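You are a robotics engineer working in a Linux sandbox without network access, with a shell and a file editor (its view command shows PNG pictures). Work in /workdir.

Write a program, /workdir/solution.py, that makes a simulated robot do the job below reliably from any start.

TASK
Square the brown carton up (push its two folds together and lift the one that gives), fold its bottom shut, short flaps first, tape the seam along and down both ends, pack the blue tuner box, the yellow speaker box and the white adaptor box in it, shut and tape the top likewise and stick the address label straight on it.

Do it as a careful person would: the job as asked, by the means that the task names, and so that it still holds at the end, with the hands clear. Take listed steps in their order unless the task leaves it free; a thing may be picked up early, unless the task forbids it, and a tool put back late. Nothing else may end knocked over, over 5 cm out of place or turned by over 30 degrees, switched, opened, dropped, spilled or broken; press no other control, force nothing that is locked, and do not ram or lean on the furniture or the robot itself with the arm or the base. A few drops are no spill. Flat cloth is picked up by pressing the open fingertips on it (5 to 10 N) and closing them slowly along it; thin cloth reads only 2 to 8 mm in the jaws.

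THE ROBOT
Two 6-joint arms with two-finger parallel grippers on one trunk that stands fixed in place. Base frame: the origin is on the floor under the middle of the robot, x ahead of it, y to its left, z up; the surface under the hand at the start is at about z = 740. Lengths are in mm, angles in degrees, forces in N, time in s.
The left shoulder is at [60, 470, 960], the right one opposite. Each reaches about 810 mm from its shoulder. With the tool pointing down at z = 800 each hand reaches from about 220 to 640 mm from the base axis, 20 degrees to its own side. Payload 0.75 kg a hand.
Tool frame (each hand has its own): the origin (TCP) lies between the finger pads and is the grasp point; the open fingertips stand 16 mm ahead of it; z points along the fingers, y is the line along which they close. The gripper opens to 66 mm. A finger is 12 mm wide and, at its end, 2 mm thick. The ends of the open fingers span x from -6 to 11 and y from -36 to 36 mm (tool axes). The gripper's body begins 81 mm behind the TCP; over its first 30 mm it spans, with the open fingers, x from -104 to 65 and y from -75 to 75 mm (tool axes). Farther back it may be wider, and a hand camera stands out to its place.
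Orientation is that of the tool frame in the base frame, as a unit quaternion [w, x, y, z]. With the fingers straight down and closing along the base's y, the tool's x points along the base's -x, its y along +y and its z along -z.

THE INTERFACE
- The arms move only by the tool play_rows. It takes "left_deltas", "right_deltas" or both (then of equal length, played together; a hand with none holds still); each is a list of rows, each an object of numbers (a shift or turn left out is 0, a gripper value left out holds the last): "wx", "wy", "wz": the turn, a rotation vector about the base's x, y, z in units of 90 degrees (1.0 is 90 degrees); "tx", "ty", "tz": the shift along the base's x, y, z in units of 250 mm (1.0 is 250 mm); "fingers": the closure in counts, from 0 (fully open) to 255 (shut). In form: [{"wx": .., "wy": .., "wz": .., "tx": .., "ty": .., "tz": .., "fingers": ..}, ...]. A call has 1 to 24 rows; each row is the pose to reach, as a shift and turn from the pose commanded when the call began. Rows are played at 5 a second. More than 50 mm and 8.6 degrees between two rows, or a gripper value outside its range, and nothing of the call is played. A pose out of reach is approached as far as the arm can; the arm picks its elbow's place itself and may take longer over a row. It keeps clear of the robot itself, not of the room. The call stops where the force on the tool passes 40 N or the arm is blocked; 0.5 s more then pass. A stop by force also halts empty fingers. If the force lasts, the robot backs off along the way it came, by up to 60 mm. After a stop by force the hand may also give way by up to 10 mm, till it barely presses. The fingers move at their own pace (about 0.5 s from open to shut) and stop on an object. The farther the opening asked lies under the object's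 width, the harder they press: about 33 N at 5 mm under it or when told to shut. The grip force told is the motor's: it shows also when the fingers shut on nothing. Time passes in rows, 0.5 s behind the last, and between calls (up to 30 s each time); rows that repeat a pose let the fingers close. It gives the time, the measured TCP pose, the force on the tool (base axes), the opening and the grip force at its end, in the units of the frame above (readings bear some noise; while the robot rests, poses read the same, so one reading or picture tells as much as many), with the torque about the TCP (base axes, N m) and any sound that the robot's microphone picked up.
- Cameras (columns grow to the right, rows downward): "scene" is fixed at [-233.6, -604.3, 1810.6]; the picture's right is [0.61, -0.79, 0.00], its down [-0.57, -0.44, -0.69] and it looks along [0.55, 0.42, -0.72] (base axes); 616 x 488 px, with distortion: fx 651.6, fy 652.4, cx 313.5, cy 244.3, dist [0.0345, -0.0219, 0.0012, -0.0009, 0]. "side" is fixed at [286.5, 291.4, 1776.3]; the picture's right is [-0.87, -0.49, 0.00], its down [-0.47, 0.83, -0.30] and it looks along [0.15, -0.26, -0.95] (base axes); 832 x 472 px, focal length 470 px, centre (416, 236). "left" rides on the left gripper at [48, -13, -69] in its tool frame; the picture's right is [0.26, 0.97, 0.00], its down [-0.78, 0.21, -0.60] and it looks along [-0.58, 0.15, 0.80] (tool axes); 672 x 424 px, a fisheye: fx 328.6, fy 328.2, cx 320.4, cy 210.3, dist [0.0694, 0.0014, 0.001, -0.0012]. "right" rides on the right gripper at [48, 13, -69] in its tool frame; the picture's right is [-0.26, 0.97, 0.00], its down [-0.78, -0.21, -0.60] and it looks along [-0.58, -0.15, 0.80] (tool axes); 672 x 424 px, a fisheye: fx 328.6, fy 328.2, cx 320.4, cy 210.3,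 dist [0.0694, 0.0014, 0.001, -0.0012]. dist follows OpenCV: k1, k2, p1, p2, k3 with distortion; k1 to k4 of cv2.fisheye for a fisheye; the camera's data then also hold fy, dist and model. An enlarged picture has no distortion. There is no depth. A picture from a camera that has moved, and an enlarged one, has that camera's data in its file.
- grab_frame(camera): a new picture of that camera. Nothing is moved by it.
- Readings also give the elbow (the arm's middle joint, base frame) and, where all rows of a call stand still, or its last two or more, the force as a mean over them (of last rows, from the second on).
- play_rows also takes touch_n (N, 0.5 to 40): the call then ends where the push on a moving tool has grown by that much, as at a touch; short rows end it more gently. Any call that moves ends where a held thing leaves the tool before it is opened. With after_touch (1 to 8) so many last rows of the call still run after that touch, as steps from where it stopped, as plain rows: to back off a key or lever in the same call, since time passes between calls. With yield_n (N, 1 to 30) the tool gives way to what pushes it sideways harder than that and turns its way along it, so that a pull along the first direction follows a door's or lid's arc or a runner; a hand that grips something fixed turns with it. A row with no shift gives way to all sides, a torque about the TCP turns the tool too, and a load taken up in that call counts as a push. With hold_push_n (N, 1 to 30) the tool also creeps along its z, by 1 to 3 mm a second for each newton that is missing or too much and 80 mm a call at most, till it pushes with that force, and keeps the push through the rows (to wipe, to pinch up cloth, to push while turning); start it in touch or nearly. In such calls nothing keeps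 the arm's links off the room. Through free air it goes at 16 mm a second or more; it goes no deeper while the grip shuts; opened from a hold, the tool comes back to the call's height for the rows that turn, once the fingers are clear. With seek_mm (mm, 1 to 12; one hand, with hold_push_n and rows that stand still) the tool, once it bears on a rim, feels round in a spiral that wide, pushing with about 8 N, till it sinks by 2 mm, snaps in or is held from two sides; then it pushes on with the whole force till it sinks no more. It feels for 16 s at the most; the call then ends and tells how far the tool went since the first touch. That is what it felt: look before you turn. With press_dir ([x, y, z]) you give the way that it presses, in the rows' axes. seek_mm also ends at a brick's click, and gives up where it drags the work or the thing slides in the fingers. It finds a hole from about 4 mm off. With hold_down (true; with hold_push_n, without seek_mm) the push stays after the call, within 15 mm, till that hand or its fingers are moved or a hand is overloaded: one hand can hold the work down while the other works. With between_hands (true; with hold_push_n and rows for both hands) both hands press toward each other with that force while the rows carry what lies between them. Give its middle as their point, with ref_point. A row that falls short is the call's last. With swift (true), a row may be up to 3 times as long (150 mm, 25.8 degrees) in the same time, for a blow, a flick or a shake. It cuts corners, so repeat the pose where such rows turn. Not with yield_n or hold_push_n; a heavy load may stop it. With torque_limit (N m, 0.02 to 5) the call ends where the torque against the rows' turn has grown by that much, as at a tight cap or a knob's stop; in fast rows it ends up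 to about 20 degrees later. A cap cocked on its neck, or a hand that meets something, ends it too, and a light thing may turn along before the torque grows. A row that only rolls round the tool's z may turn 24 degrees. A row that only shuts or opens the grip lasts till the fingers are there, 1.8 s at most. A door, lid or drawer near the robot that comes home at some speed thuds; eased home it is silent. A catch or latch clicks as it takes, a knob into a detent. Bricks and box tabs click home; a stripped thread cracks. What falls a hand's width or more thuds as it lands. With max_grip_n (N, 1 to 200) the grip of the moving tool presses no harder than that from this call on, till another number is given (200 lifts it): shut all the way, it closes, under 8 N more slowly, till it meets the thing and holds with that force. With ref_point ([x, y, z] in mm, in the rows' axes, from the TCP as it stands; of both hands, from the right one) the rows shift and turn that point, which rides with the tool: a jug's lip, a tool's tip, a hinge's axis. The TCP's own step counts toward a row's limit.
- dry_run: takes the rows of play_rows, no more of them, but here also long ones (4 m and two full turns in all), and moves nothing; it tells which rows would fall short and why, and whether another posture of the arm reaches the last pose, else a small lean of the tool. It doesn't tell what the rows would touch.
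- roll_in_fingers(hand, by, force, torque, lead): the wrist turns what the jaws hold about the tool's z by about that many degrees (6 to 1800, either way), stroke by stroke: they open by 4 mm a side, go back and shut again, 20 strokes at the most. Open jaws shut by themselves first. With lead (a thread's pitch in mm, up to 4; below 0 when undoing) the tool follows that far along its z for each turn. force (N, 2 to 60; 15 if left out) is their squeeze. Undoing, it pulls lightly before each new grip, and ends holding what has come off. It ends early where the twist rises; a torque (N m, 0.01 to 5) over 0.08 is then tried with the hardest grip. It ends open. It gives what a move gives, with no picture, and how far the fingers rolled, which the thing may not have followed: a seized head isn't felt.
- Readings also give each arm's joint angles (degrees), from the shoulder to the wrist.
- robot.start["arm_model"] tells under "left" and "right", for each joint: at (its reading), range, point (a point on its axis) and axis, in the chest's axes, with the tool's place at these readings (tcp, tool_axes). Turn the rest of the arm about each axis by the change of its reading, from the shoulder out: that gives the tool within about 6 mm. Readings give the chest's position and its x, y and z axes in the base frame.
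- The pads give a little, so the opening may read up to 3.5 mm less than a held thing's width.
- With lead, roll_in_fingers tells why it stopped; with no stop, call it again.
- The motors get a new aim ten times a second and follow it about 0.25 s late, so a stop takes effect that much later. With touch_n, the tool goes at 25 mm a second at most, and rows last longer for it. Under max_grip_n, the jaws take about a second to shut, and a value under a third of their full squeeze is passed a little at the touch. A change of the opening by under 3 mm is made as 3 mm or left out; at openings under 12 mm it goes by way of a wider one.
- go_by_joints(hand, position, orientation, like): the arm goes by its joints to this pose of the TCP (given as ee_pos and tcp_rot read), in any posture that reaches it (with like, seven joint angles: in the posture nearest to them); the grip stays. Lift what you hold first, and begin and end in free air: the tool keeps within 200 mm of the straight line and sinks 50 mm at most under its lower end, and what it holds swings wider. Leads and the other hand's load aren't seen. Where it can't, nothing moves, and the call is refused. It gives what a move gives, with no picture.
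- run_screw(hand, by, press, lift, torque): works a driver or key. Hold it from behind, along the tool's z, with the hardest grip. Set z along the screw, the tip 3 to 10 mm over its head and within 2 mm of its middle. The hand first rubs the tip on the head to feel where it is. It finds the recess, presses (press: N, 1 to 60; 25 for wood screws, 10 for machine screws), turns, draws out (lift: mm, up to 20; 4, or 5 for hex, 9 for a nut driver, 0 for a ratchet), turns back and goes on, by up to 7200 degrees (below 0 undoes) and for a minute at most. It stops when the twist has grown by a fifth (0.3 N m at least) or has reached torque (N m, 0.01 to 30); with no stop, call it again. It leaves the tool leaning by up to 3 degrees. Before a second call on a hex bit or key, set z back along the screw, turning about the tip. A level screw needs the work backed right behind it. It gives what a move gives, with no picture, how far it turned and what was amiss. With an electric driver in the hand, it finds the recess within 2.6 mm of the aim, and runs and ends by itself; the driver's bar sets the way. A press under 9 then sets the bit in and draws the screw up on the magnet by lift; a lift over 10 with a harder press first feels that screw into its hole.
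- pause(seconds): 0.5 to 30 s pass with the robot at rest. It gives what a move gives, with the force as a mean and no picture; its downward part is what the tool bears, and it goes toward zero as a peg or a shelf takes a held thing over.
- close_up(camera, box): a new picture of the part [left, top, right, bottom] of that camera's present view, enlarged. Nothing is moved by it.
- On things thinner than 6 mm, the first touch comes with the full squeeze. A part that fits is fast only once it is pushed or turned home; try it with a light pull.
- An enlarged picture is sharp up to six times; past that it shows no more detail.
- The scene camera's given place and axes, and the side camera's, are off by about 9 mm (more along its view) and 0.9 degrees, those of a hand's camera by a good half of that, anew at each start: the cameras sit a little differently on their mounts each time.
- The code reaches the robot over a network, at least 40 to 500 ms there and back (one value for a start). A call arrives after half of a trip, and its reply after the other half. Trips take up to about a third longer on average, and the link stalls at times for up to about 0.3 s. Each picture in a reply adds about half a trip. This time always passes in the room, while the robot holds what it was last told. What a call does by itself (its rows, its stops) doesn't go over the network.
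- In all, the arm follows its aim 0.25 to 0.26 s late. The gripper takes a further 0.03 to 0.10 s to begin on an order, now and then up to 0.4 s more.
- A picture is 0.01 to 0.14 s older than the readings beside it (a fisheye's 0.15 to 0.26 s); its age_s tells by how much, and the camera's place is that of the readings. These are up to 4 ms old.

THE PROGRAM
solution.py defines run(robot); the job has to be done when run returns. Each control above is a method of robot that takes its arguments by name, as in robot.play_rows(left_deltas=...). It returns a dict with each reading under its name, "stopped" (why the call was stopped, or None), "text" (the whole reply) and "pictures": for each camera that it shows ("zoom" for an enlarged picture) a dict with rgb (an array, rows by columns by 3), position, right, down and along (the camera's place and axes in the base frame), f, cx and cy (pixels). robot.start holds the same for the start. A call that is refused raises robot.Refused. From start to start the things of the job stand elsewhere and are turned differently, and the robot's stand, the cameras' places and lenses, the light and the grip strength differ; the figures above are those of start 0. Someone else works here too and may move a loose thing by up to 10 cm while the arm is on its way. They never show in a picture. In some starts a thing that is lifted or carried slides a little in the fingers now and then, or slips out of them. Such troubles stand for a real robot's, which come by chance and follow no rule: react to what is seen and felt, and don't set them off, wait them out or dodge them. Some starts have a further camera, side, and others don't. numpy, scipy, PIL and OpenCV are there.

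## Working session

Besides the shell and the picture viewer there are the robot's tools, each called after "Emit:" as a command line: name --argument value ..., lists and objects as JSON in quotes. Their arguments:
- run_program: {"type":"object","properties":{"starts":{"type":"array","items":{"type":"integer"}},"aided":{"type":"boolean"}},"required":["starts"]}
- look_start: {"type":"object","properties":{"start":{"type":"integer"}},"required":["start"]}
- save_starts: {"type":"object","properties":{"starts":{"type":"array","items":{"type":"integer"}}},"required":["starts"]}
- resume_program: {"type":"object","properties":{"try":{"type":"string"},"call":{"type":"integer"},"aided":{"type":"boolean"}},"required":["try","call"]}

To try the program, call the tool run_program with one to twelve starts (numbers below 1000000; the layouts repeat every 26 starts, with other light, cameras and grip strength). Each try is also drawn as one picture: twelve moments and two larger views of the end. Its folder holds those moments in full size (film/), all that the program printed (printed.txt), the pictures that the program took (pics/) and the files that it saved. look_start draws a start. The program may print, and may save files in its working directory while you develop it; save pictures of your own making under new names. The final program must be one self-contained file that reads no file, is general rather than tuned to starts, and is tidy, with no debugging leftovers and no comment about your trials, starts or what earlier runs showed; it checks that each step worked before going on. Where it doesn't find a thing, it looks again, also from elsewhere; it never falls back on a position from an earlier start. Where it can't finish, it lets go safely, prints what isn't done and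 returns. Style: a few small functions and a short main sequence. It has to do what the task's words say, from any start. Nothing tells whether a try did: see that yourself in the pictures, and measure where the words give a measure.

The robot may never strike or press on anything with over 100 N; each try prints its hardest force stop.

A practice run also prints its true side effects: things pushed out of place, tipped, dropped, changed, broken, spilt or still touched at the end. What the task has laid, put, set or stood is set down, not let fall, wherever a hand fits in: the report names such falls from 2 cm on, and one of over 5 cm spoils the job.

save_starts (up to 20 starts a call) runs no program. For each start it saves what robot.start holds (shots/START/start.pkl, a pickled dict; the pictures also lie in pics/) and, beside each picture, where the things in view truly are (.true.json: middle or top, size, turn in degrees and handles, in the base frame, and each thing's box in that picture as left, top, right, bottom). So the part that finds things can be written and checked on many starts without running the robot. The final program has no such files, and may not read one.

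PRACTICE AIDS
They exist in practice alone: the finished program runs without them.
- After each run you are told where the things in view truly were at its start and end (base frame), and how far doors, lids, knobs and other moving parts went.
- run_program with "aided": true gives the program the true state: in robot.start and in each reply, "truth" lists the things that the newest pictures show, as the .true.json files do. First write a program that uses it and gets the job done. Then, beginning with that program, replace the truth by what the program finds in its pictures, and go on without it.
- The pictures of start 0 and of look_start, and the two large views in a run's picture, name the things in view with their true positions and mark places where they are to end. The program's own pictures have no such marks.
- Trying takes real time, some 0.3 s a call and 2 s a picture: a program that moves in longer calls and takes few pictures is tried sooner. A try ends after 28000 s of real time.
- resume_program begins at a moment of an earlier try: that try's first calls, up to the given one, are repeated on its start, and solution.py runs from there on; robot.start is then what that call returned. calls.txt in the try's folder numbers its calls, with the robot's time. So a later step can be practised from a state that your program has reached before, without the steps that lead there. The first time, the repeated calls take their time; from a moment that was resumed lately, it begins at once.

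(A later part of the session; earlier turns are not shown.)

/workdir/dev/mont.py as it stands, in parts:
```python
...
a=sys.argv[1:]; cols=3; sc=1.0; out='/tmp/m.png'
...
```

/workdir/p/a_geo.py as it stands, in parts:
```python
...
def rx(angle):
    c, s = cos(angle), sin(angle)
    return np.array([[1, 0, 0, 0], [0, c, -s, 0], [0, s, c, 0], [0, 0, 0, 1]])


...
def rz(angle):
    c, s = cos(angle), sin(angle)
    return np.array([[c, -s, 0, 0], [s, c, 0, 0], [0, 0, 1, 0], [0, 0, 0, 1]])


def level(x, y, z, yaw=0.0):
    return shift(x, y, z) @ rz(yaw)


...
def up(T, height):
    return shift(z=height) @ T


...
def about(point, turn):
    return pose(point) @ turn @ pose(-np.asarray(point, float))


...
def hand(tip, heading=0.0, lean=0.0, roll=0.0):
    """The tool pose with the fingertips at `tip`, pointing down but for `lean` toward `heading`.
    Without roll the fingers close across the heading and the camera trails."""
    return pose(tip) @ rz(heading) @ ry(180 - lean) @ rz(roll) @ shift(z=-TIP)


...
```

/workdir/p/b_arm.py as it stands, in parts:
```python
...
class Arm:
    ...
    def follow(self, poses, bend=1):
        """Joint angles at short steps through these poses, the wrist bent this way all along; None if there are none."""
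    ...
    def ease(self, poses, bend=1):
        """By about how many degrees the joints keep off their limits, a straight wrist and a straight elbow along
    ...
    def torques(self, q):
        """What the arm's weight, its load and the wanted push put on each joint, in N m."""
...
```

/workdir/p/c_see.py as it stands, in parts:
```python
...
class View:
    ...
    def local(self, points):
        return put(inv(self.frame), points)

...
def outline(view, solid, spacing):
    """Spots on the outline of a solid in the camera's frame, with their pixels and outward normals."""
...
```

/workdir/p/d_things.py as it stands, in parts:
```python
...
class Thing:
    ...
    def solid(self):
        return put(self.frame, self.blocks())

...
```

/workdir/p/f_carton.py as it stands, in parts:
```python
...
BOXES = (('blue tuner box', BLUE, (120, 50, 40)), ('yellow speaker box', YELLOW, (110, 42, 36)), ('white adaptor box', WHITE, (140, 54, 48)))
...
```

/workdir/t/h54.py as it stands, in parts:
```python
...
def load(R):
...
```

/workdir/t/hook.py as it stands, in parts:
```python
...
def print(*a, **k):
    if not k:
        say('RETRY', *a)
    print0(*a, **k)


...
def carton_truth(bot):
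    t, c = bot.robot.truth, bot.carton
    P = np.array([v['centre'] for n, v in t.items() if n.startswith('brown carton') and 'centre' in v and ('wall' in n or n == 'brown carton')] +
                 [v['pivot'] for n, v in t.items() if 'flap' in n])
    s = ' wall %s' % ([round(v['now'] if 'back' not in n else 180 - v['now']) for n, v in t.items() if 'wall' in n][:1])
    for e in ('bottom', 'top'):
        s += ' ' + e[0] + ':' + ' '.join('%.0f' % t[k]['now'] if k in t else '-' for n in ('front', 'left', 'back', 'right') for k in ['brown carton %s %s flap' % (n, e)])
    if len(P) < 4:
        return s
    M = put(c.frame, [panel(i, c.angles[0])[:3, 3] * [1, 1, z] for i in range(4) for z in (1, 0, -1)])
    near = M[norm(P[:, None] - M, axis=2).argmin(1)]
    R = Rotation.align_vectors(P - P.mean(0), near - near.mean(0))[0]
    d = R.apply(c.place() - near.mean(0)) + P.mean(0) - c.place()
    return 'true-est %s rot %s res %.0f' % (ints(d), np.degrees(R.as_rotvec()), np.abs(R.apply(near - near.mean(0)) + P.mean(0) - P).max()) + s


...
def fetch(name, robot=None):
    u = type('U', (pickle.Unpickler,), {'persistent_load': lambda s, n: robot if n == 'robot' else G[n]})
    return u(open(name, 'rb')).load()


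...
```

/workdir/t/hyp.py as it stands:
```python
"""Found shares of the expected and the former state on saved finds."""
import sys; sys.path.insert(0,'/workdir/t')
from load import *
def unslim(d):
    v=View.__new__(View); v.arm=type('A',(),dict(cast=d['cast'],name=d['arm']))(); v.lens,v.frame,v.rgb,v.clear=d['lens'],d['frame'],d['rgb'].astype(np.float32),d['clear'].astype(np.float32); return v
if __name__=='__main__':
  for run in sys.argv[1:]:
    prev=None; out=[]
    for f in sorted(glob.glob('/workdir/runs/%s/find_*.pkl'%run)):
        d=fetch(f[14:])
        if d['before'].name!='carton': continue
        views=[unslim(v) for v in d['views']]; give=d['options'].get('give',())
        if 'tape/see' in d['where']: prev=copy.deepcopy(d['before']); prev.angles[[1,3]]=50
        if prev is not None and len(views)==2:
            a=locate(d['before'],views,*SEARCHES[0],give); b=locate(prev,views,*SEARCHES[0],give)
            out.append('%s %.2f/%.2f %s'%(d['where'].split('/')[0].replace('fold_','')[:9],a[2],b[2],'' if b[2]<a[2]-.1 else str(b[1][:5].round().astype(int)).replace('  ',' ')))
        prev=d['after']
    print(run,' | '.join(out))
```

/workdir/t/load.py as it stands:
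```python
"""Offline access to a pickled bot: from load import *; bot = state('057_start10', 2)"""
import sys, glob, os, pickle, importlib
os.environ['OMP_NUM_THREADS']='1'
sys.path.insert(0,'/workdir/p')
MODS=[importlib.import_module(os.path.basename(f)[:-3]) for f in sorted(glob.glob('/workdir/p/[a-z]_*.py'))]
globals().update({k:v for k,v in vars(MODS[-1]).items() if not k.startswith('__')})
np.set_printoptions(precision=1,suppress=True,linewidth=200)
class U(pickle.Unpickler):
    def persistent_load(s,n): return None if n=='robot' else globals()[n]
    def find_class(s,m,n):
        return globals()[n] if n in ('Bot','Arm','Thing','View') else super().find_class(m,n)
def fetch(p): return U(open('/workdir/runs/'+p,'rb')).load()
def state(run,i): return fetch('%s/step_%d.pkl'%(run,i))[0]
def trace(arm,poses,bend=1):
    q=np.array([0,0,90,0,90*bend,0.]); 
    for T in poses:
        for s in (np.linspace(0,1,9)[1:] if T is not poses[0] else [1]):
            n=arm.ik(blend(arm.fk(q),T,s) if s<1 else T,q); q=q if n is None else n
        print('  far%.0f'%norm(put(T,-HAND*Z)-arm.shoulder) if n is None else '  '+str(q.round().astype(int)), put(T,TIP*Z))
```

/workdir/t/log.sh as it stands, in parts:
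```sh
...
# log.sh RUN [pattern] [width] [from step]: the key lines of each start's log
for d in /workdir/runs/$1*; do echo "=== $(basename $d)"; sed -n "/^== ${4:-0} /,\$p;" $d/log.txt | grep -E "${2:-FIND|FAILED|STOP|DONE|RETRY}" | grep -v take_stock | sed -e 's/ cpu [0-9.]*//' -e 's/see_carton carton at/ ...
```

Emit:
run_program --starts '[26,27,28,30,31,32]' --aided true

```text
start 26: the program ran to its end; ended at 414 s after 194 calls; force stops 0; side effects: none; picture: runs/068_start26/film.png
truly, at the start (base frame, mm): brown carton middle [432.0, -25.0, 742.0], turned -88.0 degrees; blue tuner box middle [438.0, 407.0, 768.0], turned 5.0 degrees; brown carton inside top [387.0, -26.0, 829.0], turned -88.0 degrees; yellow speaker box middle [440.0, 312.0, 766.0], turned 1.0 degrees; white adaptor box middle [442.0, 212.0, 772.0], turned -2.0 degrees; address label middle [521.0, -403.0, 823.0], turned -89.0 degrees; order board middle [440.0, 302.0, 744.0], turned 1.0 degrees; brown carton back bottom flap middle [343.0, -197.0, 752.0], turned to 0.1 degrees (shut 90.0, open 0.0); brown carton front bottom flap middle [338.0, -28.0, 742.0], turned to -0.0 degrees (shut 90.0, open 0.0); brown carton back wall middle [437.0, -194.0, 752.0], turned to 178.0 degrees (shut 90.0, open 0.0); brown carton left bottom flap middle [341.0, 8.0, 749.0], turned to 0.1 degrees (shut 90.0, open 0.0); brown carton left wall middle [431.0, 11.0, 749.0], turned to 2.0 degrees (shut 90.0, open 0.0); brown carton back top flap middle [531.0, -191.0, 752.0], turned to 0.1 degrees (shut 90.0, open 0.0); brown carton front top flap middle [526.0, -22.0, 742.0], turned to -0.0 degrees (shut 90.0, open 0.0); brown carton left top flap middle [521.0, 13.0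, 749.0], turned to 0.1 degrees (shut 90.0, open 0.0); yellow cloth middle [670.0, 484.0, 760.0], its own corners [[577.0, 553.0, 741.0], [612.0, 452.0, 741.0], [733.0, 389.0, 741.0], [663.0, 570.0, 758.0]], 22% lying open
truly, at the end (base frame, mm): brown carton middle [306.0, -31.0, 876.0], turned -85.0 degrees; blue tuner box middle [438.0, 407.0, 768.0], turned 5.0 degrees; brown carton inside top [392.0, -24.0, 921.0], turned -85.0 degrees; yellow speaker box middle [440.0, 312.0, 766.0], turned 1.0 degrees; white adaptor box middle [442.0, 212.0, 772.0], turned -2.0 degrees; address label middle [521.0, -403.0, 823.0], turned -89.0 degrees; brown carton front bottom flap middle [305.0, -31.0, 970.0], turned to -1.3 degrees (shut 90.0, open 0.0); brown carton right bottom flap middle [401.0, -107.0, 913.0], turned to 103.5 degrees (shut 90.0, open 0.0); brown carton left bottom flap middle [385.0, 52.0, 913.0], turned to 103.3 degrees (shut 90.0, open 0.0); brown carton back bottom flap middle [479.0, -24.0, 970.0], turned to 0.7 degrees (shut 90.0, open 0.0); brown carton left wall middle [383.0, 94.0, 876.0], turned to 87.7 degrees (shut 90.0, open 0.0); brown carton right wall middle [402.0, -149.0, 876.0], turned to 87.7 degrees (shut 90.0, open 0.0); brown carton back wall middle [479.0, -24.0, 876.0], turned to 92.3 degrees (shut 90.0, open 0.0); brown carton left top flap middle [383.0, 95.0, 787.0], turned to -1.0 degrees (shut 90.0, open 0.0); brown carton right top flap middle [402.0, -148.0, 787.0], turned to 0.6 degrees (shut 90.0, open 0.0)
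truly, parts that move: brown carton back bottom flap turns from 90 (shut) to 0 (open) degrees: 0.1 at the start, -9.1 to 2 on the way, 0.7 at the end; brown carton front bottom flap turns from 90 (shut) to 0 (open) degrees: -0 at the start, -1.4 to 0.1 on the way, -1.3 at the end; brown carton back wall turns from 90 (shut) to 0 (open) degrees: 178 at the start, 45 to 178 on the way, 92.3 at the end; brown carton left bottom flap turns from 90 (shut) to 0 (open) degrees: 0.1 at the start, 0.1 to 167.6 on the way, 103.3 at the end; brown carton left wall turns from 90 (shut) to 0 (open) degrees: 2 at the start, 2 to 135 on the way, 87.7 at the end; brown carton back top flap turns from 90 (shut) to 0 (open) degrees: 0.1 at the start, -0.5 to 1.8 on the way, 0.8 at the end; brown carton front top flap turns from 90 (shut) to 0 (open) degrees: -0 at the start, -0 to 1.8 on the way, 0.7 at the end; brown carton left top flap turns from 90 (shut) to 0 (open) degrees: 0.1 at the start, -1.3 to 0.1 on the way, -1 at the end
fold_bottom_short_flaps again: stopped in row 2 (left hand): the held thing left the tool; the commanded pose is now the measured one
fold_bottom_short_flaps again: stopped in row 2 (right hand): the held thing left the tool; the commanded pose is now the measured one
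fold_bottom_short_flaps again: stopped in row 2 (left hand): the held thing left the tool; the commanded pose is now the measured one
failed in fold_bottom_short_flaps Trouble('stopped in row 2 (left hand): the held thing left the tool; the commanded pose is now the m

start 27: the program ran to its end; ended at 1410 s after 620 calls; force stops 0; side effects: none; picture: runs/068_start27/film.png
truly, at the start (base frame, mm): brown carton middle [467.0, 125.0, 742.0], turned -90.0 degrees; blue tuner box middle [572.0, 380.0, 768.0], turned -86.0 degrees; brown carton inside top [422.0, 125.0, 829.0], turned -90.0 degrees; yellow speaker box middle [477.0, 380.0, 766.0], turned -90.0 degrees; white adaptor box middle [377.0, 380.0, 772.0], turned -93.0 degrees; address label middle [537.0, -265.0, 823.0], turned -90.0 degrees; brown carton back bottom flap middle [373.0, -45.0, 752.0], turned to 0.1 degrees (shut 90.0, open 0.0); brown carton back wall middle [467.0, -45.0, 752.0], turned to 178.0 degrees (shut 90.0, open 0.0); brown carton front bottom flap middle [373.0, 125.0, 742.0], turned to -0.0 degrees (shut 90.0, open 0.0); brown carton left bottom flap middle [377.0, 160.0, 749.0], turned to 0.1 degrees (shut 90.0, open 0.0); brown carton back top flap middle [561.0, -45.0, 752.0], turned to 0.1 degrees (shut 90.0, open 0.0); order board middle [467.0, 380.0, 744.0], turned -90.0 degrees; brown carton left wall middle [467.0, 160.0, 749.0], turned to 2.0 degrees (shut 90.0, open 0.0); brown carton front top flap middle [561.0, 125.0, 742.0], turned to -0.0 degrees (shut 90.0, open 0.0); label feeder middle [563.0, -265.0, 785.0], turned -90.0 degrees; brown carton left top flap middle [557.0, 160.0, 749.0], turned to 0.1 degrees (shut 90.0, open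 0.0)
truly, at the end (base frame, mm): brown carton middle [454.0, 40.0, 792.0], turned -34.0 degrees; blue tuner box middle [364.0, -2.0, 767.0], turned 55.0 degrees; yellow speaker box middle [355.0, 3.0, 805.0], turned 54.0 degrees; white adaptor box middle [415.0, -39.0, 767.0], turned -121.0 degrees; address label middle [382.0, -68.0, 845.0], turned 57.0 degrees; brown carton left top flap middle [344.0, 11.0, 839.0], turned to 89.9 degrees (shut 90.0, open 0.0); brown carton front top flap middle [430.0, 4.0, 843.0], turned to 90.2 degrees (shut 90.0, open 0.0); brown carton back top flap middle [387.0, -72.0, 843.0], turned to 90.2 degrees (shut 90.0, open 0.0); brown carton left wall middle [307.0, 33.0, 792.0], turned to 87.7 degrees (shut 90.0, open 0.0); brown carton back wall middle [363.0, -108.0, 792.0], turned to 92.3 degrees (shut 90.0, open 0.0); brown carton right top flap middle [473.0, -78.0, 839.0], turned to 89.9 degrees (shut 90.0, open 0.0); brown carton left bottom flap middle [344.0, 11.0, 745.0], turned to 89.7 degrees (shut 90.0, open 0.0)
truly, parts that move: brown carton back bottom flap turns from 90 (shut) to 0 (open) degrees: 0.1 at the start, -10.8 to 90.5 on the way, 90 at the end; brown carton back wall turns from 90 (shut) to 0 (open) degrees: 178 at the start, 45 to 178 on the way, 92.3 at the end; brown carton front bottom flap turns from 90 (shut) to 0 (open) degrees: -0 at the start, -2.8 to 90.5 on the way, 90 at the end; brown carton left bottom flap turns from 90 (shut) to 0 (open) degrees: 0.1 at the start, -0 to 165.5 on the way, 89.7 at the end; brown carton back top flap turns from 90 (shut) to 0 (open) degrees: 0.1 at the start, -2 to 90.3 on the way, 90.2 at the end; brown carton left wall turns from 90 (shut) to 0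 (open) degrees: 2 at the start, 2 to 135 on the way, 87.7 at the end; brown carton front top flap turns from 90 (shut) to 0 (open) degrees: -0 at the start, -1.2 to 90.3 on the way, 90.2 at the end; brown carton left top flap turns from 90 (shut) to 0 (open) degrees: 0.1 at the start, -1.2 to 100.2 on the way, 89.9 at the end
run_tape again: the gun does not settle in the fingers

start 28: the program ran to its end; ended at 941 s after 402 calls; force stops 0; side effects: none; picture: runs/068_start28/film.png
truly, at the start (base frame, mm): brown carton middle [410.0, 59.0, 743.0], turned -84.0 degrees; blue tuner box middle [584.0, 369.0, 768.0], turned -91.0 degrees; brown carton inside top [366.0, 56.0, 830.0], turned -84.0 degrees; yellow speaker box middle [490.0, 377.0, 766.0], turned -94.0 degrees; white adaptor box middle [390.0, 385.0, 772.0], turned -98.0 degrees; address label middle [589.0, -297.0, 823.0], turned -106.0 degrees; brown carton back bottom flap middle [333.0, -119.0, 756.0], turned to 0.0 degrees (shut 90.0, open 0.0); order board middle [480.0, 377.0, 744.0], turned -95.0 degrees; brown carton back wall middle [427.0, -110.0, 755.0], turned to 178.0 degrees (shut 90.0, open 0.0); brown carton front bottom flap middle [317.0, 50.0, 744.0], turned to -0.0 degrees (shut 90.0, open 0.0); brown carton left bottom flap middle [317.0, 86.0, 750.0], turned to 0.0 degrees (shut 90.0, open 0.0); brown carton left wall middle [407.0, 94.0, 750.0], turned to 2.0 degrees (shut 90.0, open 0.0); brown carton back top flap middle [520.0, -101.0, 755.0], turned to 0.0 degrees (shut 90.0, open 0.0); brown carton front top flap middle [504.0, 68.0, 743.0], turned to 0.2 degrees (shut 90.0, open 0.0); brown carton left top flap middle [496.0, 103.0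, 749.0], turned to 0.1 degrees (shut 90.0, open 0.0); packing board middle [507.0, -331.0, 744.0], turned -106.0 degrees
truly, at the end (base frame, mm): brown carton middle [483.0, -12.0, 792.0], turned -90.0 degrees; blue tuner box middle [398.0, 41.0, 767.0], turned -179.0 degrees; brown carton inside top [396.0, -12.0, 748.0], turned -90.0 degrees; yellow speaker box middle [491.0, 374.0, 766.0], turned -94.0 degrees; white adaptor box middle [392.0, 382.0, 772.0], turned -98.0 degrees; address label middle [589.0, -297.0, 823.0], turned -106.0 degrees; brown carton right top flap middle [396.0, -136.0, 882.0], turned to 1.0 degrees (shut 90.0, open 0.0); brown carton back top flap middle [310.0, -18.0, 886.0], turned to 0.4 degrees (shut 90.0, open 0.0); brown carton right wall middle [396.0, -136.0, 792.0], turned to 87.9 degrees (shut 90.0, open 0.0); brown carton front top flap middle [482.0, -12.0, 886.0], turned to 0.9 degrees (shut 90.0, open 0.0); brown carton back wall middle [309.0, -18.0, 792.0], turned to 92.1 degrees (shut 90.0, open 0.0); yellow cloth middle [670.0, 584.0, 760.0], its own corners [[577.0, 653.0, 741.0], [612.0, 552.0, 741.0], [733.0, 489.0, 741.0], [663.0, 670.0, 758.0]], 22% lying open; brown carton left top flap middle [396.0, 108.0, 882.0], turned to -1.2 degrees (shut 90.0, open 0.0); brown carton right bottom flap middle [395.0, -93.0, 746.0], turned to 90.0 degrees (shut 90.0, open 0.0); brown carton back bottom flap middle [353.0, -18.0, 742.0], turned to 90.3 degrees (shut 90.0, open 0.0); order board middle [481.0, 375.0, 744.0], turned -95.0 degrees
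truly, parts that move: brown carton back bottom flap turns from 90 (shut) to 0 (open) degrees: 0 at the start, -9.2 to 90.4 on the way, 90.3 at the end; brown carton back wall turns from 90 (shut) to 0 (open) degrees: 178 at the start, 45 to 178 on the way, 92.1 at the end; brown carton front bottom flap turns from 90 (shut) to 0 (open) degrees: -0 at the start, -2.5 to 90.4 on the way, 90.2 at the end; brown carton left bottom flap turns from 90 (shut) to 0 (open) degrees: 0 at the start, 0 to 164.6 on the way, 90 at the end; brown carton left wall turns from 90 (shut) to 0 (open) degrees: 2 at the start, 2 to 135 on the way, 87.9 at the end; brown carton back top flap turns from 90 (shut) to 0 (open) degrees: 0 at the start, -1.5 to 1.7 on the way, 0.4 at the end; brown carton front top flap turns from 90 (shut) to 0 (open) degrees: 0.2 at the start, -0.3 to 1.7 on the way, 0.9 at the end; brown carton left top flap turns from 90 (shut) to 0 (open) degrees: 0.1 at the start, -1.3 to 0.1 on the way, -1.2 at the end
pack again: stopped in row 7 (left hand): the held thing left the tool; the commanded pose is now the measured one
pack again: stopped in row 7 (left hand): the held thing left the tool; the commanded pose is now the measured one
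pack again: the yellow speaker box is not to be found
failed in pack Trouble('the yellow speaker box is not to be found')

start 30: the program ran to its end; ended at 971 s after 419 calls; force stops 0; side effects: none; picture: runs/068_start30/film.png
truly, at the start (base frame, mm): brown carton middle [458.0, -10.0, 743.0], turned -92.0 degrees; blue tuner box middle [468.0, 311.0, 768.0], turned 90.0 degrees; brown carton inside top [413.0, -7.0, 829.0], turned -92.0 degrees; yellow speaker box middle [563.0, 305.0, 766.0], turned 86.0 degrees; white adaptor box middle [663.0, 298.0, 772.0], turned 83.0 degrees; address label middle [537.0, -365.0, 823.0], turned -90.0 degrees; brown carton front bottom flap middle [364.0, -6.0, 742.0], turned to -0.1 degrees (shut 90.0, open 0.0); brown carton left bottom flap middle [369.0, 29.0, 749.0], turned to 0.1 degrees (shut 90.0, open 0.0); brown carton back bottom flap middle [357.0, -176.0, 753.0], turned to 0.0 degrees (shut 90.0, open 0.0); brown carton right bottom flap middle [360.0, -211.0, 747.0], turned to -0.0 degrees (shut 90.0, open 0.0); brown carton left wall middle [459.0, 25.0, 749.0], turned to 2.0 degrees (shut 90.0, open 0.0); brown carton back wall middle [451.0, -179.0, 753.0], turned to 178.0 degrees (shut 90.0, open 0.0); brown carton right wall middle [449.0, -215.0, 747.0], turned to 2.0 degrees (shut 90.0, open 0.0); brown carton left top flap middle [549.0, 22.0, 749.0], turned to 0.1 degrees (shut 90.0, open 0.0); brown carton front top flap middle [551.0, -13.0, 742.0], turned to -0.1 degrees (shut 90.0, open 0.0); brown carton back top flap middle [545.0, -183.0, 753.0], turned to 0.0 degrees (shut 90.0, open 0.0)
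truly, at the end (base frame, mm): brown carton middle [483.0, -10.0, 792.0], turned -90.0 degrees; blue tuner box middle [394.0, 47.0, 767.0], turned 1.0 degrees; brown carton inside top [396.0, -10.0, 748.0], turned -90.0 degrees; yellow speaker box middle [396.0, 49.0, 805.0], turned 1.0 degrees; white adaptor box middle [704.0, 299.0, 772.0], turned 94.0 degrees; address label middle [537.0, -365.0, 823.0], turned -90.0 degrees; order board middle [575.0, 303.0, 744.0], turned 86.0 degrees; brown carton right top flap middle [396.0, -135.0, 882.0], turned to 0.7 degrees (shut 90.0, open 0.0); brown carton back top flap middle [309.0, -16.0, 886.0], turned to -0.2 degrees (shut 90.0, open 0.0); yellow cloth middle [670.0, 534.0, 760.0], its own corners [[577.0, 603.0, 741.0], [612.0, 502.0, 741.0], [733.0, 439.0, 741.0], [663.0, 620.0, 758.0]], 22% lying open; brown carton front top flap middle [482.0, -10.0, 886.0], turned to 0.7 degrees (shut 90.0, open 0.0); brown carton right wall middle [396.0, -135.0, 792.0], turned to 87.8 degrees (shut 90.0, open 0.0); brown carton left top flap middle [396.0, 109.0, 882.0], turned to -1.1 degrees (shut 90.0, open 0.0); brown carton back wall middle [309.0, -16.0, 792.0], turned to 92.2 degrees (shut 90.0, open 0.0); brown carton left wall middle [396.0, 108.0, 792.0], turned to 87.8 degrees (shut 90.0, open 0.0); brown carton right bottom flap middle [394.0, -92.0, 746.0], turned to 90.0 degrees (shut 90.0, open 0.0)
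truly, parts that move: brown carton front bottom flap turns from 90 (shut) to 0 (open) degrees: -0.1 at the start, -2.5 to 90.4 on the way, 90.2 at the end; brown carton left bottom flap turns from 90 (shut) to 0 (open) degrees: 0.1 at the start, -0.3 to 165 on the way, 90 at the end; brown carton back bottom flap turns from 90 (shut) to 0 (open) degrees: 0 at the start, -11.4 to 90.4 on the way, 90.3 at the end; brown carton right bottom flap turns from 90 (shut) to 0 (open) degrees: -0 at the start, -0 to 164.4 on the way, 90 at the end; brown carton left wall turns from 90 (shut) to 0 (open) degrees: 2 at the start, 2 to 135 on the way, 87.8 at the end; brown carton back wall turns from 90 (shut) to 0 (open) degrees: 178 at the start, 45 to 178 on the way, 92.2 at the end; brown carton right wall turns from 90 (shut) to 0 (open) degrees: 2 at the start, 2 to 135 on the way, 87.8 at the end; brown carton left top flap turns from 90 (shut) to 0 (open) degrees: 0.1 at the start, -1.3 to 0.1 on the way, -1.1 at the end
pack again: the white adaptor box is not in the fingers
pack again: the white adaptor box is not in the fingers
pack again: the white adaptor box is not in the fingers
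failed in pack Trouble('the white adaptor box is not in the fingers')

start 31: the program ran to its end; ended at 1068 s after 505 calls; force stops 0; side effects: spares gun on the floor; picture: runs/068_start31/film.png
truly, at the start (base frame, mm): blue tuner box middle [480.0, 423.0, 768.0], turned 4.0 degrees; brown carton inside top [428.0, -32.0, 829.0], turned -101.0 degrees; yellow speaker box middle [482.0, 328.0, 766.0], turned 1.0 degrees; white adaptor box middle [483.0, 228.0, 772.0], turned -2.0 degrees; address label middle [597.0, -410.0, 823.0], turned -90.0 degrees; brown carton left bottom flap middle [390.0, 11.0, 749.0], turned to 0.1 degrees (shut 90.0, open 0.0); brown carton front bottom flap middle [380.0, -23.0, 742.0], turned to 0.1 degrees (shut 90.0, open 0.0); brown carton back bottom flap middle [346.0, -190.0, 753.0], turned to 0.0 degrees (shut 90.0, open 0.0); brown carton right bottom flap middle [343.0, -225.0, 746.0], turned to -0.0 degrees (shut 90.0, open 0.0); brown carton left wall middle [478.0, -7.0, 749.0], turned to 2.0 degrees (shut 90.0, open 0.0); order board middle [482.0, 318.0, 744.0], turned 1.0 degrees; brown carton back wall middle [438.0, -208.0, 753.0], turned to 178.0 degrees (shut 90.0, open 0.0); brown carton right wall middle [432.0, -243.0, 746.0], turned to 2.0 degrees (shut 90.0, open 0.0); brown carton left top flap middle [567.0, -24.0, 749.0], turned to 0.1 degrees (shut 90.0, open 0.0); brown carton front top flap middle [564.0, -60.0, 743.0], turned to -0.0 degrees (shut 90.0, open 0.0); brown carton back top flap middle [530.0, -226.0, 753.0], turned to -0.1 degrees (shut 90.0, open 0.0)
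truly, at the end (base frame, mm): brown carton middle [343.0, -107.0, 876.0], turned -34.0 degrees; blue tuner box middle [480.0, 423.0, 768.0], turned 4.0 degrees; brown carton inside top [392.0, -35.0, 921.0], turned -34.0 degrees; yellow speaker box middle [482.0, 328.0, 766.0], turned 1.0 degrees; white adaptor box middle [483.0, 228.0, 772.0], turned -2.0 degrees; address label middle [597.0, -410.0, 823.0], turned -90.0 degrees; brown carton left bottom flap middle [328.0, 6.0, 920.0], turned to 94.3 degrees (shut 90.0, open 0.0); brown carton front bottom flap middle [367.0, -71.0, 927.0], turned to 90.4 degrees (shut 90.0, open 0.0); brown carton back bottom flap middle [421.0, -2.0, 927.0], turned to 90.4 degrees (shut 90.0, open 0.0); brown carton left wall middle [293.0, 31.0, 876.0], turned to 87.7 degrees (shut 90.0, open 0.0); brown carton right bottom flap middle [461.0, -79.0, 920.0], turned to 93.8 degrees (shut 90.0, open 0.0); brown carton back wall middle [445.0, 34.0, 876.0], turned to 92.3 degrees (shut 90.0, open 0.0); brown carton right wall middle [496.0, -104.0, 876.0], turned to 87.7 degrees (shut 90.0, open 0.0); brown carton left top flap middle [293.0, 31.0, 787.0], turned to -0.2 degrees (shut 90.0, open 0.0); brown carton front top flap middle [344.0, -106.0, 783.0], turned to 0.7 degrees (shut 90.0, open 0.0); brown carton back top flap middle [445.0, 33.0, 783.0], turned to 0.7 degrees (shut 90.0, open 0.0)
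truly, parts that move: brown carton left bottom flap turns from 90 (shut) to 0 (open) degrees: 0.1 at the start, -0.3 to 165.7 on the way, 94.3 at the end; brown carton front bottom flap turns from 90 (shut) to 0 (open) degrees: 0.1 at the start, -2.4 to 90.4 on the way, 90.4 at the end; brown carton back bottom flap turns from 90 (shut) to 0 (open) degrees: 0 at the start, -8.9 to 90.4 on the way, 90.4 at the end; brown carton right bottom flap turns from 90 (shut) to 0 (open) degrees: -0 at the start, -0 to 164.3 on the way, 93.8 at the end; brown carton left wall turns from 90 (shut) to 0 (open) degrees: 2 at the start, 2 to 135 on the way, 87.7 at the end; brown carton back wall turns from 90 (shut) to 0 (open) degrees: 178 at the start, 45 to 178 on the way, 92.3 at the end; brown carton right wall turns from 90 (shut) to 0 (open) degrees: 2 at the start, 2 to 135 on the way, 87.7 at the end; brown carton left top flap turns from 90 (shut) to 0 (open) degrees: 0.1 at the start, -1.3 to 0.1 on the way, -0.2 at the end
run_tape again: the tape gun has been moved
run_tape again: the tape gun has been moved
tape again: the tape does not stick to the seam
lay_gun again: a pose is out of reach
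lay_gun again: a pose is out of reach
run_tape again: a pose is out of reach
lay_gun again: a pose is out of reach
lay_gun again: a pose is out of reach
run_tape again: a pose is out of reach
lay_gun again: a pose is out of reach
lay_gun again: a pose is out of reach
tape again: a pose is out of reach
lay_gun again: a pose is out of reach
lay_gun again: a pose is out of reach
run_tape again: a pose is out of reach
lay_gun again: a pose is out of reach
lay_gun again: a pose is out of reach
run_tape again: a pose is out of reach
lay_gun again: a pose is out of reach
lay_gun again: a pose is out of reach
tape again: a pose is out of reach
lay_gun again: a pose is out of reach
lay_gun again: a pose is out of reach
run_tape again: a pose is out of reach
lay_gun again: a pose is out of reach
lay_gun again: a pose is out of reach
run_tape again: a pose is out of reach
lay_gun again: a pose is out of reach
lay_gun again: a pose is out of reach
failed in tape Trouble('a pose is out of reach')

start 32: the program ran to its end; ended at 1377 s after 565 calls; force stops 0; side effects: none; picture: runs/068_start32/film.png
truly, at the start (base frame, mm): brown carton middle [454.0, 100.0, 743.0], turned -85.0 degrees; blue tuner box middle [653.0, 377.0, 768.0], turned -87.0 degrees; brown carton inside top [410.0, 97.0, 829.0], turned -85.0 degrees; yellow speaker box middle [558.0, 377.0, 766.0], turned -90.0 degrees; white adaptor box middle [458.0, 378.0, 772.0], turned -93.0 degrees; address label middle [528.0, -251.0, 823.0], turned -89.0 degrees; brown carton back bottom flap middle [377.0, -78.0, 754.0], turned to 0.0 degrees (shut 90.0, open 0.0); brown carton back wall middle [470.0, -69.0, 753.0], turned to 178.0 degrees (shut 90.0, open 0.0); brown carton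 front bottom flap middle [361.0, 92.0, 743.0], turned to -0.0 degrees (shut 90.0, open 0.0); brown carton left bottom flap middle [361.0, 127.0, 749.0], turned to 0.1 degrees (shut 90.0, open 0.0); brown carton left wall middle [451.0, 135.0, 749.0], turned to 2.0 degrees (shut 90.0, open 0.0); brown carton back top flap middle [564.0, -60.0, 753.0], turned to 0.0 degrees (shut 90.0, open 0.0); brown carton front top flap middle [548.0, 109.0, 742.0], turned to 0.1 degrees (shut 90.0, open 0.0); order board middle [548.0, 377.0, 744.0], turned -90.0 degrees; brown carton left top flap middle [540.0, 144.0, 749.0], turned to 0.1 degrees (shut 90.0, open 0.0); label feeder middle [554.0, -250.0, 785.0], turned -89.0 degrees
truly, at the end (base frame, mm): brown carton middle [454.0, 60.0, 792.0], turned -30.0 degrees; blue tuner box middle [366.0, 9.0, 767.0], turned 56.0 degrees; yellow speaker box middle [357.0, 17.0, 805.0], turned -120.0 degrees; white adaptor box middle [421.0, -21.0, 767.0], turned -118.0 degrees; address label middle [383.0, -53.0, 845.0], turned 60.0 degrees; brown carton left top flap middle [346.0, 24.0, 839.0], turned to 89.9 degrees (shut 90.0, open 0.0); brown carton front top flap middle [433.0, 23.0, 843.0], turned to 90.2 degrees (shut 90.0, open 0.0); brown carton back top flap middle [394.0, -56.0, 843.0], turned to 90.2 degrees (shut 90.0, open 0.0); brown carton left wall middle [308.0, 44.0, 792.0], turned to 88.1 degrees (shut 90.0, open 0.0); brown carton back wall middle [372.0, -93.0, 792.0], turned to 91.9 degrees (shut 90.0, open 0.0); brown carton right top flap middle [481.0, -57.0, 839.0], turned to 89.9 degrees (shut 90.0, open 0.0); brown carton left bottom flap middle [346.0, 24.0, 745.0], turned to 89.7 degrees (shut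 90.0, open 0.0); brown carton front bottom flap middle [433.0, 23.0, 742.0], turned to 90.0 degrees (shut 90.0, open 0.0)
truly, parts that move: brown carton back bottom flap turns from 90 (shut) to 0 (open) degrees: 0 at the start, -10.4 to 90.5 on the way, 90 at the end; brown carton back wall turns from 90 (shut) to 0 (open) degrees: 178 at the start, 45 to 178 on the way, 91.9 at the end; brown carton front bottom flap turns from 90 (shut) to 0 (open) degrees: -0 at the start, -2.7 to 90.5 on the way, 90 at the end; brown carton left bottom flap turns from 90 (shut) to 0 (open) degrees: 0.1 at the start, 0 to 164 on the way, 89.7 at the end; brown carton left wall turns from 90 (shut) to 0 (open) degrees: 2 at the start, 2 to 135 on the way, 88.1 at the end; brown carton back top flap turns from 90 (shut) to 0 (open) degrees: 0 at the start, -2.3 to 90.3 on the way, 90.2 at the end; brown carton front top flap turns from 90 (shut) to 0 (open) degrees: 0.1 at the start, -1.5 to 90.3 on the way, 90.2 at the end; brown carton left top flap turns from 90 (shut) to 0 (open) degrees: 0.1 at the start, -1.2 to 101 on the way, 89.9 at the end
pack again: the blue tuner box has been moved
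```

```bash
cd /workdir; for s in 28 30 32; do echo "=== $s"; sed -n '/^== 10/,/^== 11/p' runs/068_start$s/log.txt | grep -E "FIND|STOP|RETRY|take_box/grip" | sed -e 's/ cpu [0-9.]*//' -e 's/ rot \[.*//' -e 's/; the comm.*//' -e 's/true-est/te/'| cut -c1-190 | awk -v s=$s '!(s==32 && NR>12)'; done
```

```text
=== 28
FIND #316 pack/see_carton carton at [402 40 793] yaw 1.2 moved [0 0 0][0 0 0] [92 0 0 4 2 90] found 0.97 | te [0 -4 0]
FIND #329 carry/see_carton carton at [397 -11 793] yaw 0.3 moved [2 -1 0][0 0 0] [92 0 0 4 3 90] found 0.98 0.98 | te [-1 -4 0]
FIND #331 pack/pack_box blue tuner box at [583 371 768] yaw -90.9 moved [0 -4 0][0 0 0] [] found 0.88 | te [3 -5 0] yaw -0.1 tilt 0
FIND #333 take_box/confirm blue tuner box at [583 370 768] yaw -90.9 moved [0 -1 0][0 0 0] [] found 1.00 | te [3 -4 0] yaw -0.1 tilt 0
  #336 t799 take_box/grip l tip[582 401 766] e[-2 2 -4][0 0 0] gap48.8 q[17 53 62 -25 74 115]  
  #337 t801 take_box/grip l tip[581 401 766] e[-2 2 -4][0 1 0] gap48.8 q[17 53 62 -25 74 115]  
  #338 t804 pack/pack_box l tip[585 399 833] e[1 0 -2][0 0 0] gap18.3 q[17 47 60 -24 81 112]  STOP stopped in row 7 (left hand): the held thing left the tool
RETRY pack again: stopped in row 7 (left hand): the held thing left the tool
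FIND #347 pack/see_carton carton at [397 -11 793] yaw 0.3 moved [0 0 0][0 0 0] [92 0 0 4 3 90] found 0.96 | te [-1 -4 0]
FIND #349 pack/pack_box blue tuner box at [583 383 768] yaw 89.3 moved [-3 11 0][0 0 0] [] found 0.78 | te [3 -5 0] yaw -0.3 tilt 0
FIND #351 take_box/confirm blue tuner box at [583 382 768] yaw 89.4 moved [1 -1 0][0 0 0] [] found 1.00 | te [3 -4 0] yaw -0.4 tilt 0
  #354 t833 take_box/grip l tip[581 411 768] e[-2 0 -2][0 0 0] gap48.8 q[16 52 64 -25 73 115]  
  #355 t834 take_box/grip l tip[582 411 768] e[-1 0 -2][0 0 0] gap48.8 q[16 52 64 -25 73 115]  
  #356 t838 pack/pack_box l tip[584 410 838] e[1 -1 3][0 0 0] gap24.6 q[16 46 62 -24 80 111]  STOP stopped in row 7 (left hand): the held thing left the tool
RETRY pack again: stopped in row 7 (left hand): the held thing left the tool
FIND #365 pack/see_carton carton at [397 -11 793] yaw 0.2 moved [0 0 0][0 0 0] [92 0 0 4 2 90] found 0.96 | te [-1 -4 0]
FIND #367 pack/pack_box blue tuner box at [586 412 768] yaw 87.3 moved [-1 30 0][0 0 -2] [] found 0.89 | te [3 -5 0] yaw -0.3 tilt 0
FIND #369 take_box/confirm blue tuner box at [586 410 768] yaw 87.2 moved [0 -2 0][0 0 0] [] found 1.00 | te [3 -3 0] yaw -0.2 tilt 0
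  #372 t867 take_box/grip l tip[584 439 766] e[-2 -1 -4][0 1 0] gap48.8 q[13 51 67 -26 70 111]  
  #373 t869 take_box/grip l tip[585 439 767] e[-2 -1 -3][0 0 0] gap48.8 q[13 51 67 -26 70 111]  
FIND #377 pack_box/confirm carton at [397 -10 793] yaw 0.2 moved [0 0 0][0 0 0] [92 0 0 3 2 90] found 0.99 | te [-1 -5 0]
FIND #389 pack/pack_box yellow speaker box at [696 548 766] yaw -84.3 moved [0 0 0][0 0 0] [] found 0.31 0.26 0.39 0.37 0.34 0.32 0.32 0.34 0.38 | te [-205 -174 0] yaw -9.7 tilt 0
RETRY pack again: the yellow speaker box is not to be found
FIND #394 pack/see_carton carton at [397 -11 793] yaw 0.2 moved [0 0 0][0 0 0] [92 0 0 4 2 90] found 0.97 | te [-1 -4 0]
FIND #401 pack/pack_box yellow speaker box at [696 548 766] yaw -84.3 moved [0 0 0][0 0 0] [] found 0.31 0.24 0.38 0.33 0.34 0.35 0.30 0.33 0.37 | te [-205 -174 0] yaw -9.7 tilt 0
RETRY failed in pack Trouble('the yellow speaker box is not to be found')
=== 30
FIND #312 pack/see_carton carton at [397 -52 793] yaw 3.0 moved [0 0 0][0 0 0] [92 0 0 3 0 90] found 0.95 | te [3 -3 0]
FIND #325 carry/see_carton carton at [393 -11 793] yaw -0.1 moved [-2 -1 0][0 0 0] [92 0 0 2 1 90] found 0.97 0.98 | te [3 -2 0]
FIND #327 pack/pack_box blue tuner box at [464 312 768] yaw -90.4 moved [-1 -2 0][0 0 0] [] found 0.99 | te [4 -1 0] yaw 0.4 tilt 0
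FIND #329 take_box/confirm blue tuner box at [465 311 768] yaw -90.6 moved [0 0 0][0 0 0] [] found 0.98 | te [3 0 0] yaw 0.6 tilt 0
  #332 t783 take_box/grip l tip[464 339 767] e[0 -1 -3][0 0 0] gap48.8 q[29 38 92 -25 64 132]  
  #333 t784 take_box/grip l tip[464 339 767] e[-1 0 -3][0 0 0] gap48.8 q[29 38 92 -25 64 132]  
FIND #338 pack_box/confirm carton at [393 -10 793] yaw -0.2 moved [0 1 0][0 0 0] [92 0 0 2 0 90] found 1.01 | te [3 -3 0]
FIND #344 pack/pack_box yellow speaker box at [559 306 766] yaw -93.5 moved [-1 -2 0][0 0 0] [] found 1.00 | te [4 -1 0] yaw -0.5 tilt 0
FIND #346 take_box/confirm yellow speaker box at [560 305 766] yaw -93.7 moved [0 -1 0][0 0 0] [] found 1.00 | te [3 0 0] yaw -0.3 tilt 0
  #349 t827 take_box/grip l tip[558 333 761] e[-3 0 -5][0 0 0] gap41.0 q[25 53 64 -24 75 120]  
  #350 t829 take_box/grip l tip[557 333 762] e[-3 0 -4][0 0 0] gap41.0 q[25 53 64 -24 75 120]  
FIND #354 pack_box/confirm carton at [393 -10 793] yaw -0.1 moved [0 1 0][0 0 0] [92 0 0 2 0 90] found 0.97 | te [3 -4 0]
FIND #360 pack/pack_box white adaptor box at [659 299 772] yaw -96.8 moved [-1 -1 0][0 0 0] [] found 1.00 | te [4 -1 0] yaw -0.2 tilt 0
FIND #362 take_box/confirm white adaptor box at [659 299 772] yaw -97.2 moved [-1 0 0][0 0 0] [] found 1.00 | te [4 -1 0] yaw 0.2 tilt 0
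  #365 t869 take_box/grip l tip[665 266 798] e[3 -5 19][-1 -1 0] gap0.0 q[11 53 58 31 50 -98]  
  #366 t870 take_box/grip l tip[665 266 798] e[3 -5 19][-1 -1 0] gap0.0 q[11 53 58 31 50 -98]  
RETRY pack again: the white adaptor box is not in the fingers
FIND #374 pack/see_carton carton at [393 -11 793] yaw -0.1 moved [0 0 0][0 0 0] [93 0 0 2 0 90] found 0.96 | te [3 -2 0]
FIND #376 pack/pack_box white adaptor box at [691 296 772] yaw -90.7 moved [32 -2 0][0 0 6] [] found 1.00 | te [3 -1 0] yaw -0.3 tilt 0
FIND #378 take_box/confirm white adaptor box at [690 297 772] yaw -90.9 moved [-1 1 0][0 0 0] [] found 1.00 | te [4 -2 0] yaw -0.1 tilt 0
  #381 t899 take_box/grip l tip[701 262 798] e[3 -6 19][-1 -1 0] gap0.0 q[12 56 55 28 41 -90]  
  #382 t900 take_box/grip l tip[702 262 799] e[4 -6 19][-1 -2 0] gap0.0 q[12 56 55 28 41 -90]  
RETRY pack again: the white adaptor box is not in the fingers
FIND #390 pack/see_carton carton at [393 -11 793] yaw -0.1 moved [0 0 0][0 0 0] [93 0 0 3 1 90] found 0.96 | te [3 -2 0]
FIND #392 pack/pack_box white adaptor box at [694 298 772] yaw -89.1 moved [3 2 0][0 0 2] [] found 1.00 | te [3 -1 0] yaw 0.1 tilt 0
FIND #394 take_box/confirm white adaptor box at [693 298 772] yaw -89.3 moved [0 0 0][0 0 0] [] found 1.00 | te [4 -1 0] yaw 0.3 tilt 0
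  #397 t931 take_box/grip l tip[705 264 799] e[3 -7 19][-1 -2 0] gap0.0 q[12 56 54 27 41 -88]  
  #398 t933 take_box/grip l tip[705 264 798] e[3 -7 18][-1 -2 0] gap0.0 q[12 56 54 27 41 -88]  
RETRY pack again: the white adaptor box is not in the fingers
FIND #406 pack/see_carton carton at [393 -11 793] yaw -0.1 moved [0 0 0][0 0 0] [93 0 -1 3 1 90] found 0.98 | te [3 -2 0]
FIND #408 pack/pack_box white adaptor box at [698 299 772] yaw -87.0 moved [4 1 0][0 0 2] [] found 1.00 | te [4 -1 0] yaw -0.0 tilt 0
FIND #410 take_box/confirm white adaptor box at [698 300 772] yaw -87.2 moved [0 0 0][0 0 0] [] found 1.00 | te [4 -2 0] yaw 0.2 tilt 0
  #413 t963 take_box/grip l tip[710 265 799] e[4 -8 19][-1 -2 0] gap0.0 q[13 57 53 25 40 -84]  
  #414 t965 take_box/grip l tip[711 263 799] e[4 -9 19][-1 -2 0] gap0.0 q[13 57 53 25 40 -84]  
RETRY failed in pack Trouble('the white adaptor box is not in the fingers')
=== 32
FIND #309 pack/see_carton carton at [401 32 793] yaw -1.7 moved [0 0 0][0 0 0] [92 2 -1 3 3 90] found 0.93 | te [3 2 0]
FIND #322 carry/see_carton carton at [395 -10 793] yaw 0.1 moved [0 0 0][0 0 0] [92 3 -1 3 3 90] found 0.95 0.96 | te [3 2 0]
FIND #324 pack/pack_box blue tuner box at [650 374 768] yaw -87.2 moved [-1 -1 0][0 0 0] [] found 0.68 0.68 0.42 | te [3 3 0] yaw 0.2 tilt 0
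FIND #326 take_box/confirm blue tuner box at [646 409 768] yaw -84.9 moved [-4 36 0][0 0 2] [] found 0.69 0.82 | te [7 -32 0] yaw -2.1 tilt 0
RETRY pack again: the blue tuner box has been moved
FIND #334 pack/see_carton carton at [395 -10 793] yaw 0.0 moved [0 0 0][0 0 0] [92 3 -1 3 3 90] found 0.95 | te [3 2 0]
FIND #336 pack/pack_box blue tuner box at [650 374 768] yaw -87.1 moved [4 -36 0][0 0 -2] [] found 0.41 0.66 0.50 | te [3 3 0] yaw 0.1 tilt 0
FIND #338 take_box/confirm blue tuner box at [649 376 768] yaw -86.5 moved [-1 3 0][0 0 1] [] found 0.71 | te [4 1 0] yaw -0.5 tilt 0
  #341 t835 take_box/grip l tip[654 345 767] e[-1 -1 -3][0 0 0] gap51.6 q[4 53 63 30 52 -97]  
  #342 t836 take_box/grip l tip[654 345 768] e[-1 -1 -3][0 0 0] gap51.6 q[4 53 63 30 52 -97]  
FIND #348 pack_box/confirm carton at [395 -10 793] yaw 0.1 moved [0 0 0][0 0 0] [92 3 -1 2 3 90] found 0.94 | te [3 2 0]
FIND #354 pack/pack_box yellow speaker box at [556 375 766] yaw -90.4 moved [-1 -2 0][0 0 0] [] found 0.91 | te [2 2 0] yaw 0.4 tilt 0
```

```bash
cd /workdir; cat > /tmp/sk.py <<'EOF'
import sys; sys.path.insert(0,'/workdir/t')
from load import *
LAY=pickle.load(open('/workdir/dev/layouts.pkl','rb'))
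bot=state('063_start21',14); a=bot.left; a.offset*=0; a.load=.15
for k in range(26):
    for name,_,size in BOXES:
        g=LAY[k].get(name); F=level(*g['centre'],g['yaw']); out=''
        if g['centre'][0]<590: continue
        for turn in (0,180):
            for s in (0,6,12,18):
                B=F@rz(turn); sg=np.sign(B[:3,1]@(B[:3,3]-a.shoulder))
                T=B@about([0,0,size[2]/2],rx(sg*s))@hand([28,0,size[2]/2-18],0,25)
                e=a.ease([up(T,65),T]); m=abs(sum(a.torques(a.follow([T])[0])[:2])[1]) if np.isfinite(e) else 0
                out+=' %3.0f/%4.1f'%(e,m) if np.isfinite(e) else '    -    '
            out+=' |'
        print('%2d %-6s'%(k,name[:5]),np.round(g['centre'][:2]),'%4d'%g['yaw'],out)
EOF
python3 /tmp/sk.py; python3 dev/mont.py 068_start28 pics/377 pics/388 -c 2 -s .8; ls runs/068_start28/pics | tail -22 | tr '\n' ' '
```

```text
 4 white  [663. 298.]   83     -        -        -       5/11.7 |    -        -       7/11.7  12/11.5 |
 6 blue   [653. 377.]  -87    4/11.6  10/11.4  14/11.2  18/11.0 |    -        -       7/11.4  11/11.2 |
 9 blue   [646. 381.]  -87    6/11.5  12/11.3  16/11.0  19/10.8 |    -       3/11.5   9/11.3  13/11.1 |
11 white  [681. 405.]   88     -        -       2/11.8   8/11.6 |    -        -       6/11.7  11/11.5 |
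12 blue   [596. 368.]  -76   21/10.4  24/10.2  27/10.0  24/ 9.8 |   9/10.9  13/10.7  16/10.5  19/10.4 |
22 blue   [595. 287.]  -93   15/10.9  19/10.7  22/10.5  24/10.3 |   5/11.2  11/11.0  15/10.8  18/10.6 |
/workdir/runs/068_start28 1 (537, 339)
417_left.json 417_left.png 425_right.json 425_right.png 432_left.json 432_left.png 434_left.json 434_left.png 438_left.json 438_left.png 442_left.json 442_left.png 443_right.json 443_right.png 445_left.json 445_left.png 447_left.json 447_left.png 450_left.json 450_left.png 451_zoom.json 451_zoom.png 
```

```bash
cd /workdir; cat > t/pv.py <<'EOF'
"""pv.py RUN/CALL[l|r] ...: the views saved with those finds, with the fitted outline -> /tmp/m.png"""
import sys; sys.path.insert(0,'/workdir/t')
from hyp import *
ims=[]
for a in sys.argv[1:]:
    run,n=a.split('/'); d=fetch('%s/find_%03d.pkl'%(run,int(n.rstrip('lr'))))
    for s in d['views']:
        if n[-1] in 'lr' and s['arm'][0]!=n[-1]: continue
        v=unslim(s); im=s['rgb'].copy()
        for p in outline(v,v.local(d['after'].solid()),5)[1]: cv2.circle(im,p.astype(int).tolist(),1,(255,0,255),-1)
        ims.append(im)
while len(ims)%2: ims.append(ims[0]*0)
im=np.vstack([np.hstack(ims[i:i+2]) for i in range(0,len(ims),2)])
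cv2.imwrite('/tmp/m.png',cv2.resize(im,None,fx=.85,fy=.85,interpolation=cv2.INTER_AREA)[...,::-1])
EOF
python3 t/pv.py 068_start28/377 068_start28/389 068_start32/324 068_start32/326
```

```text
(no output)
```

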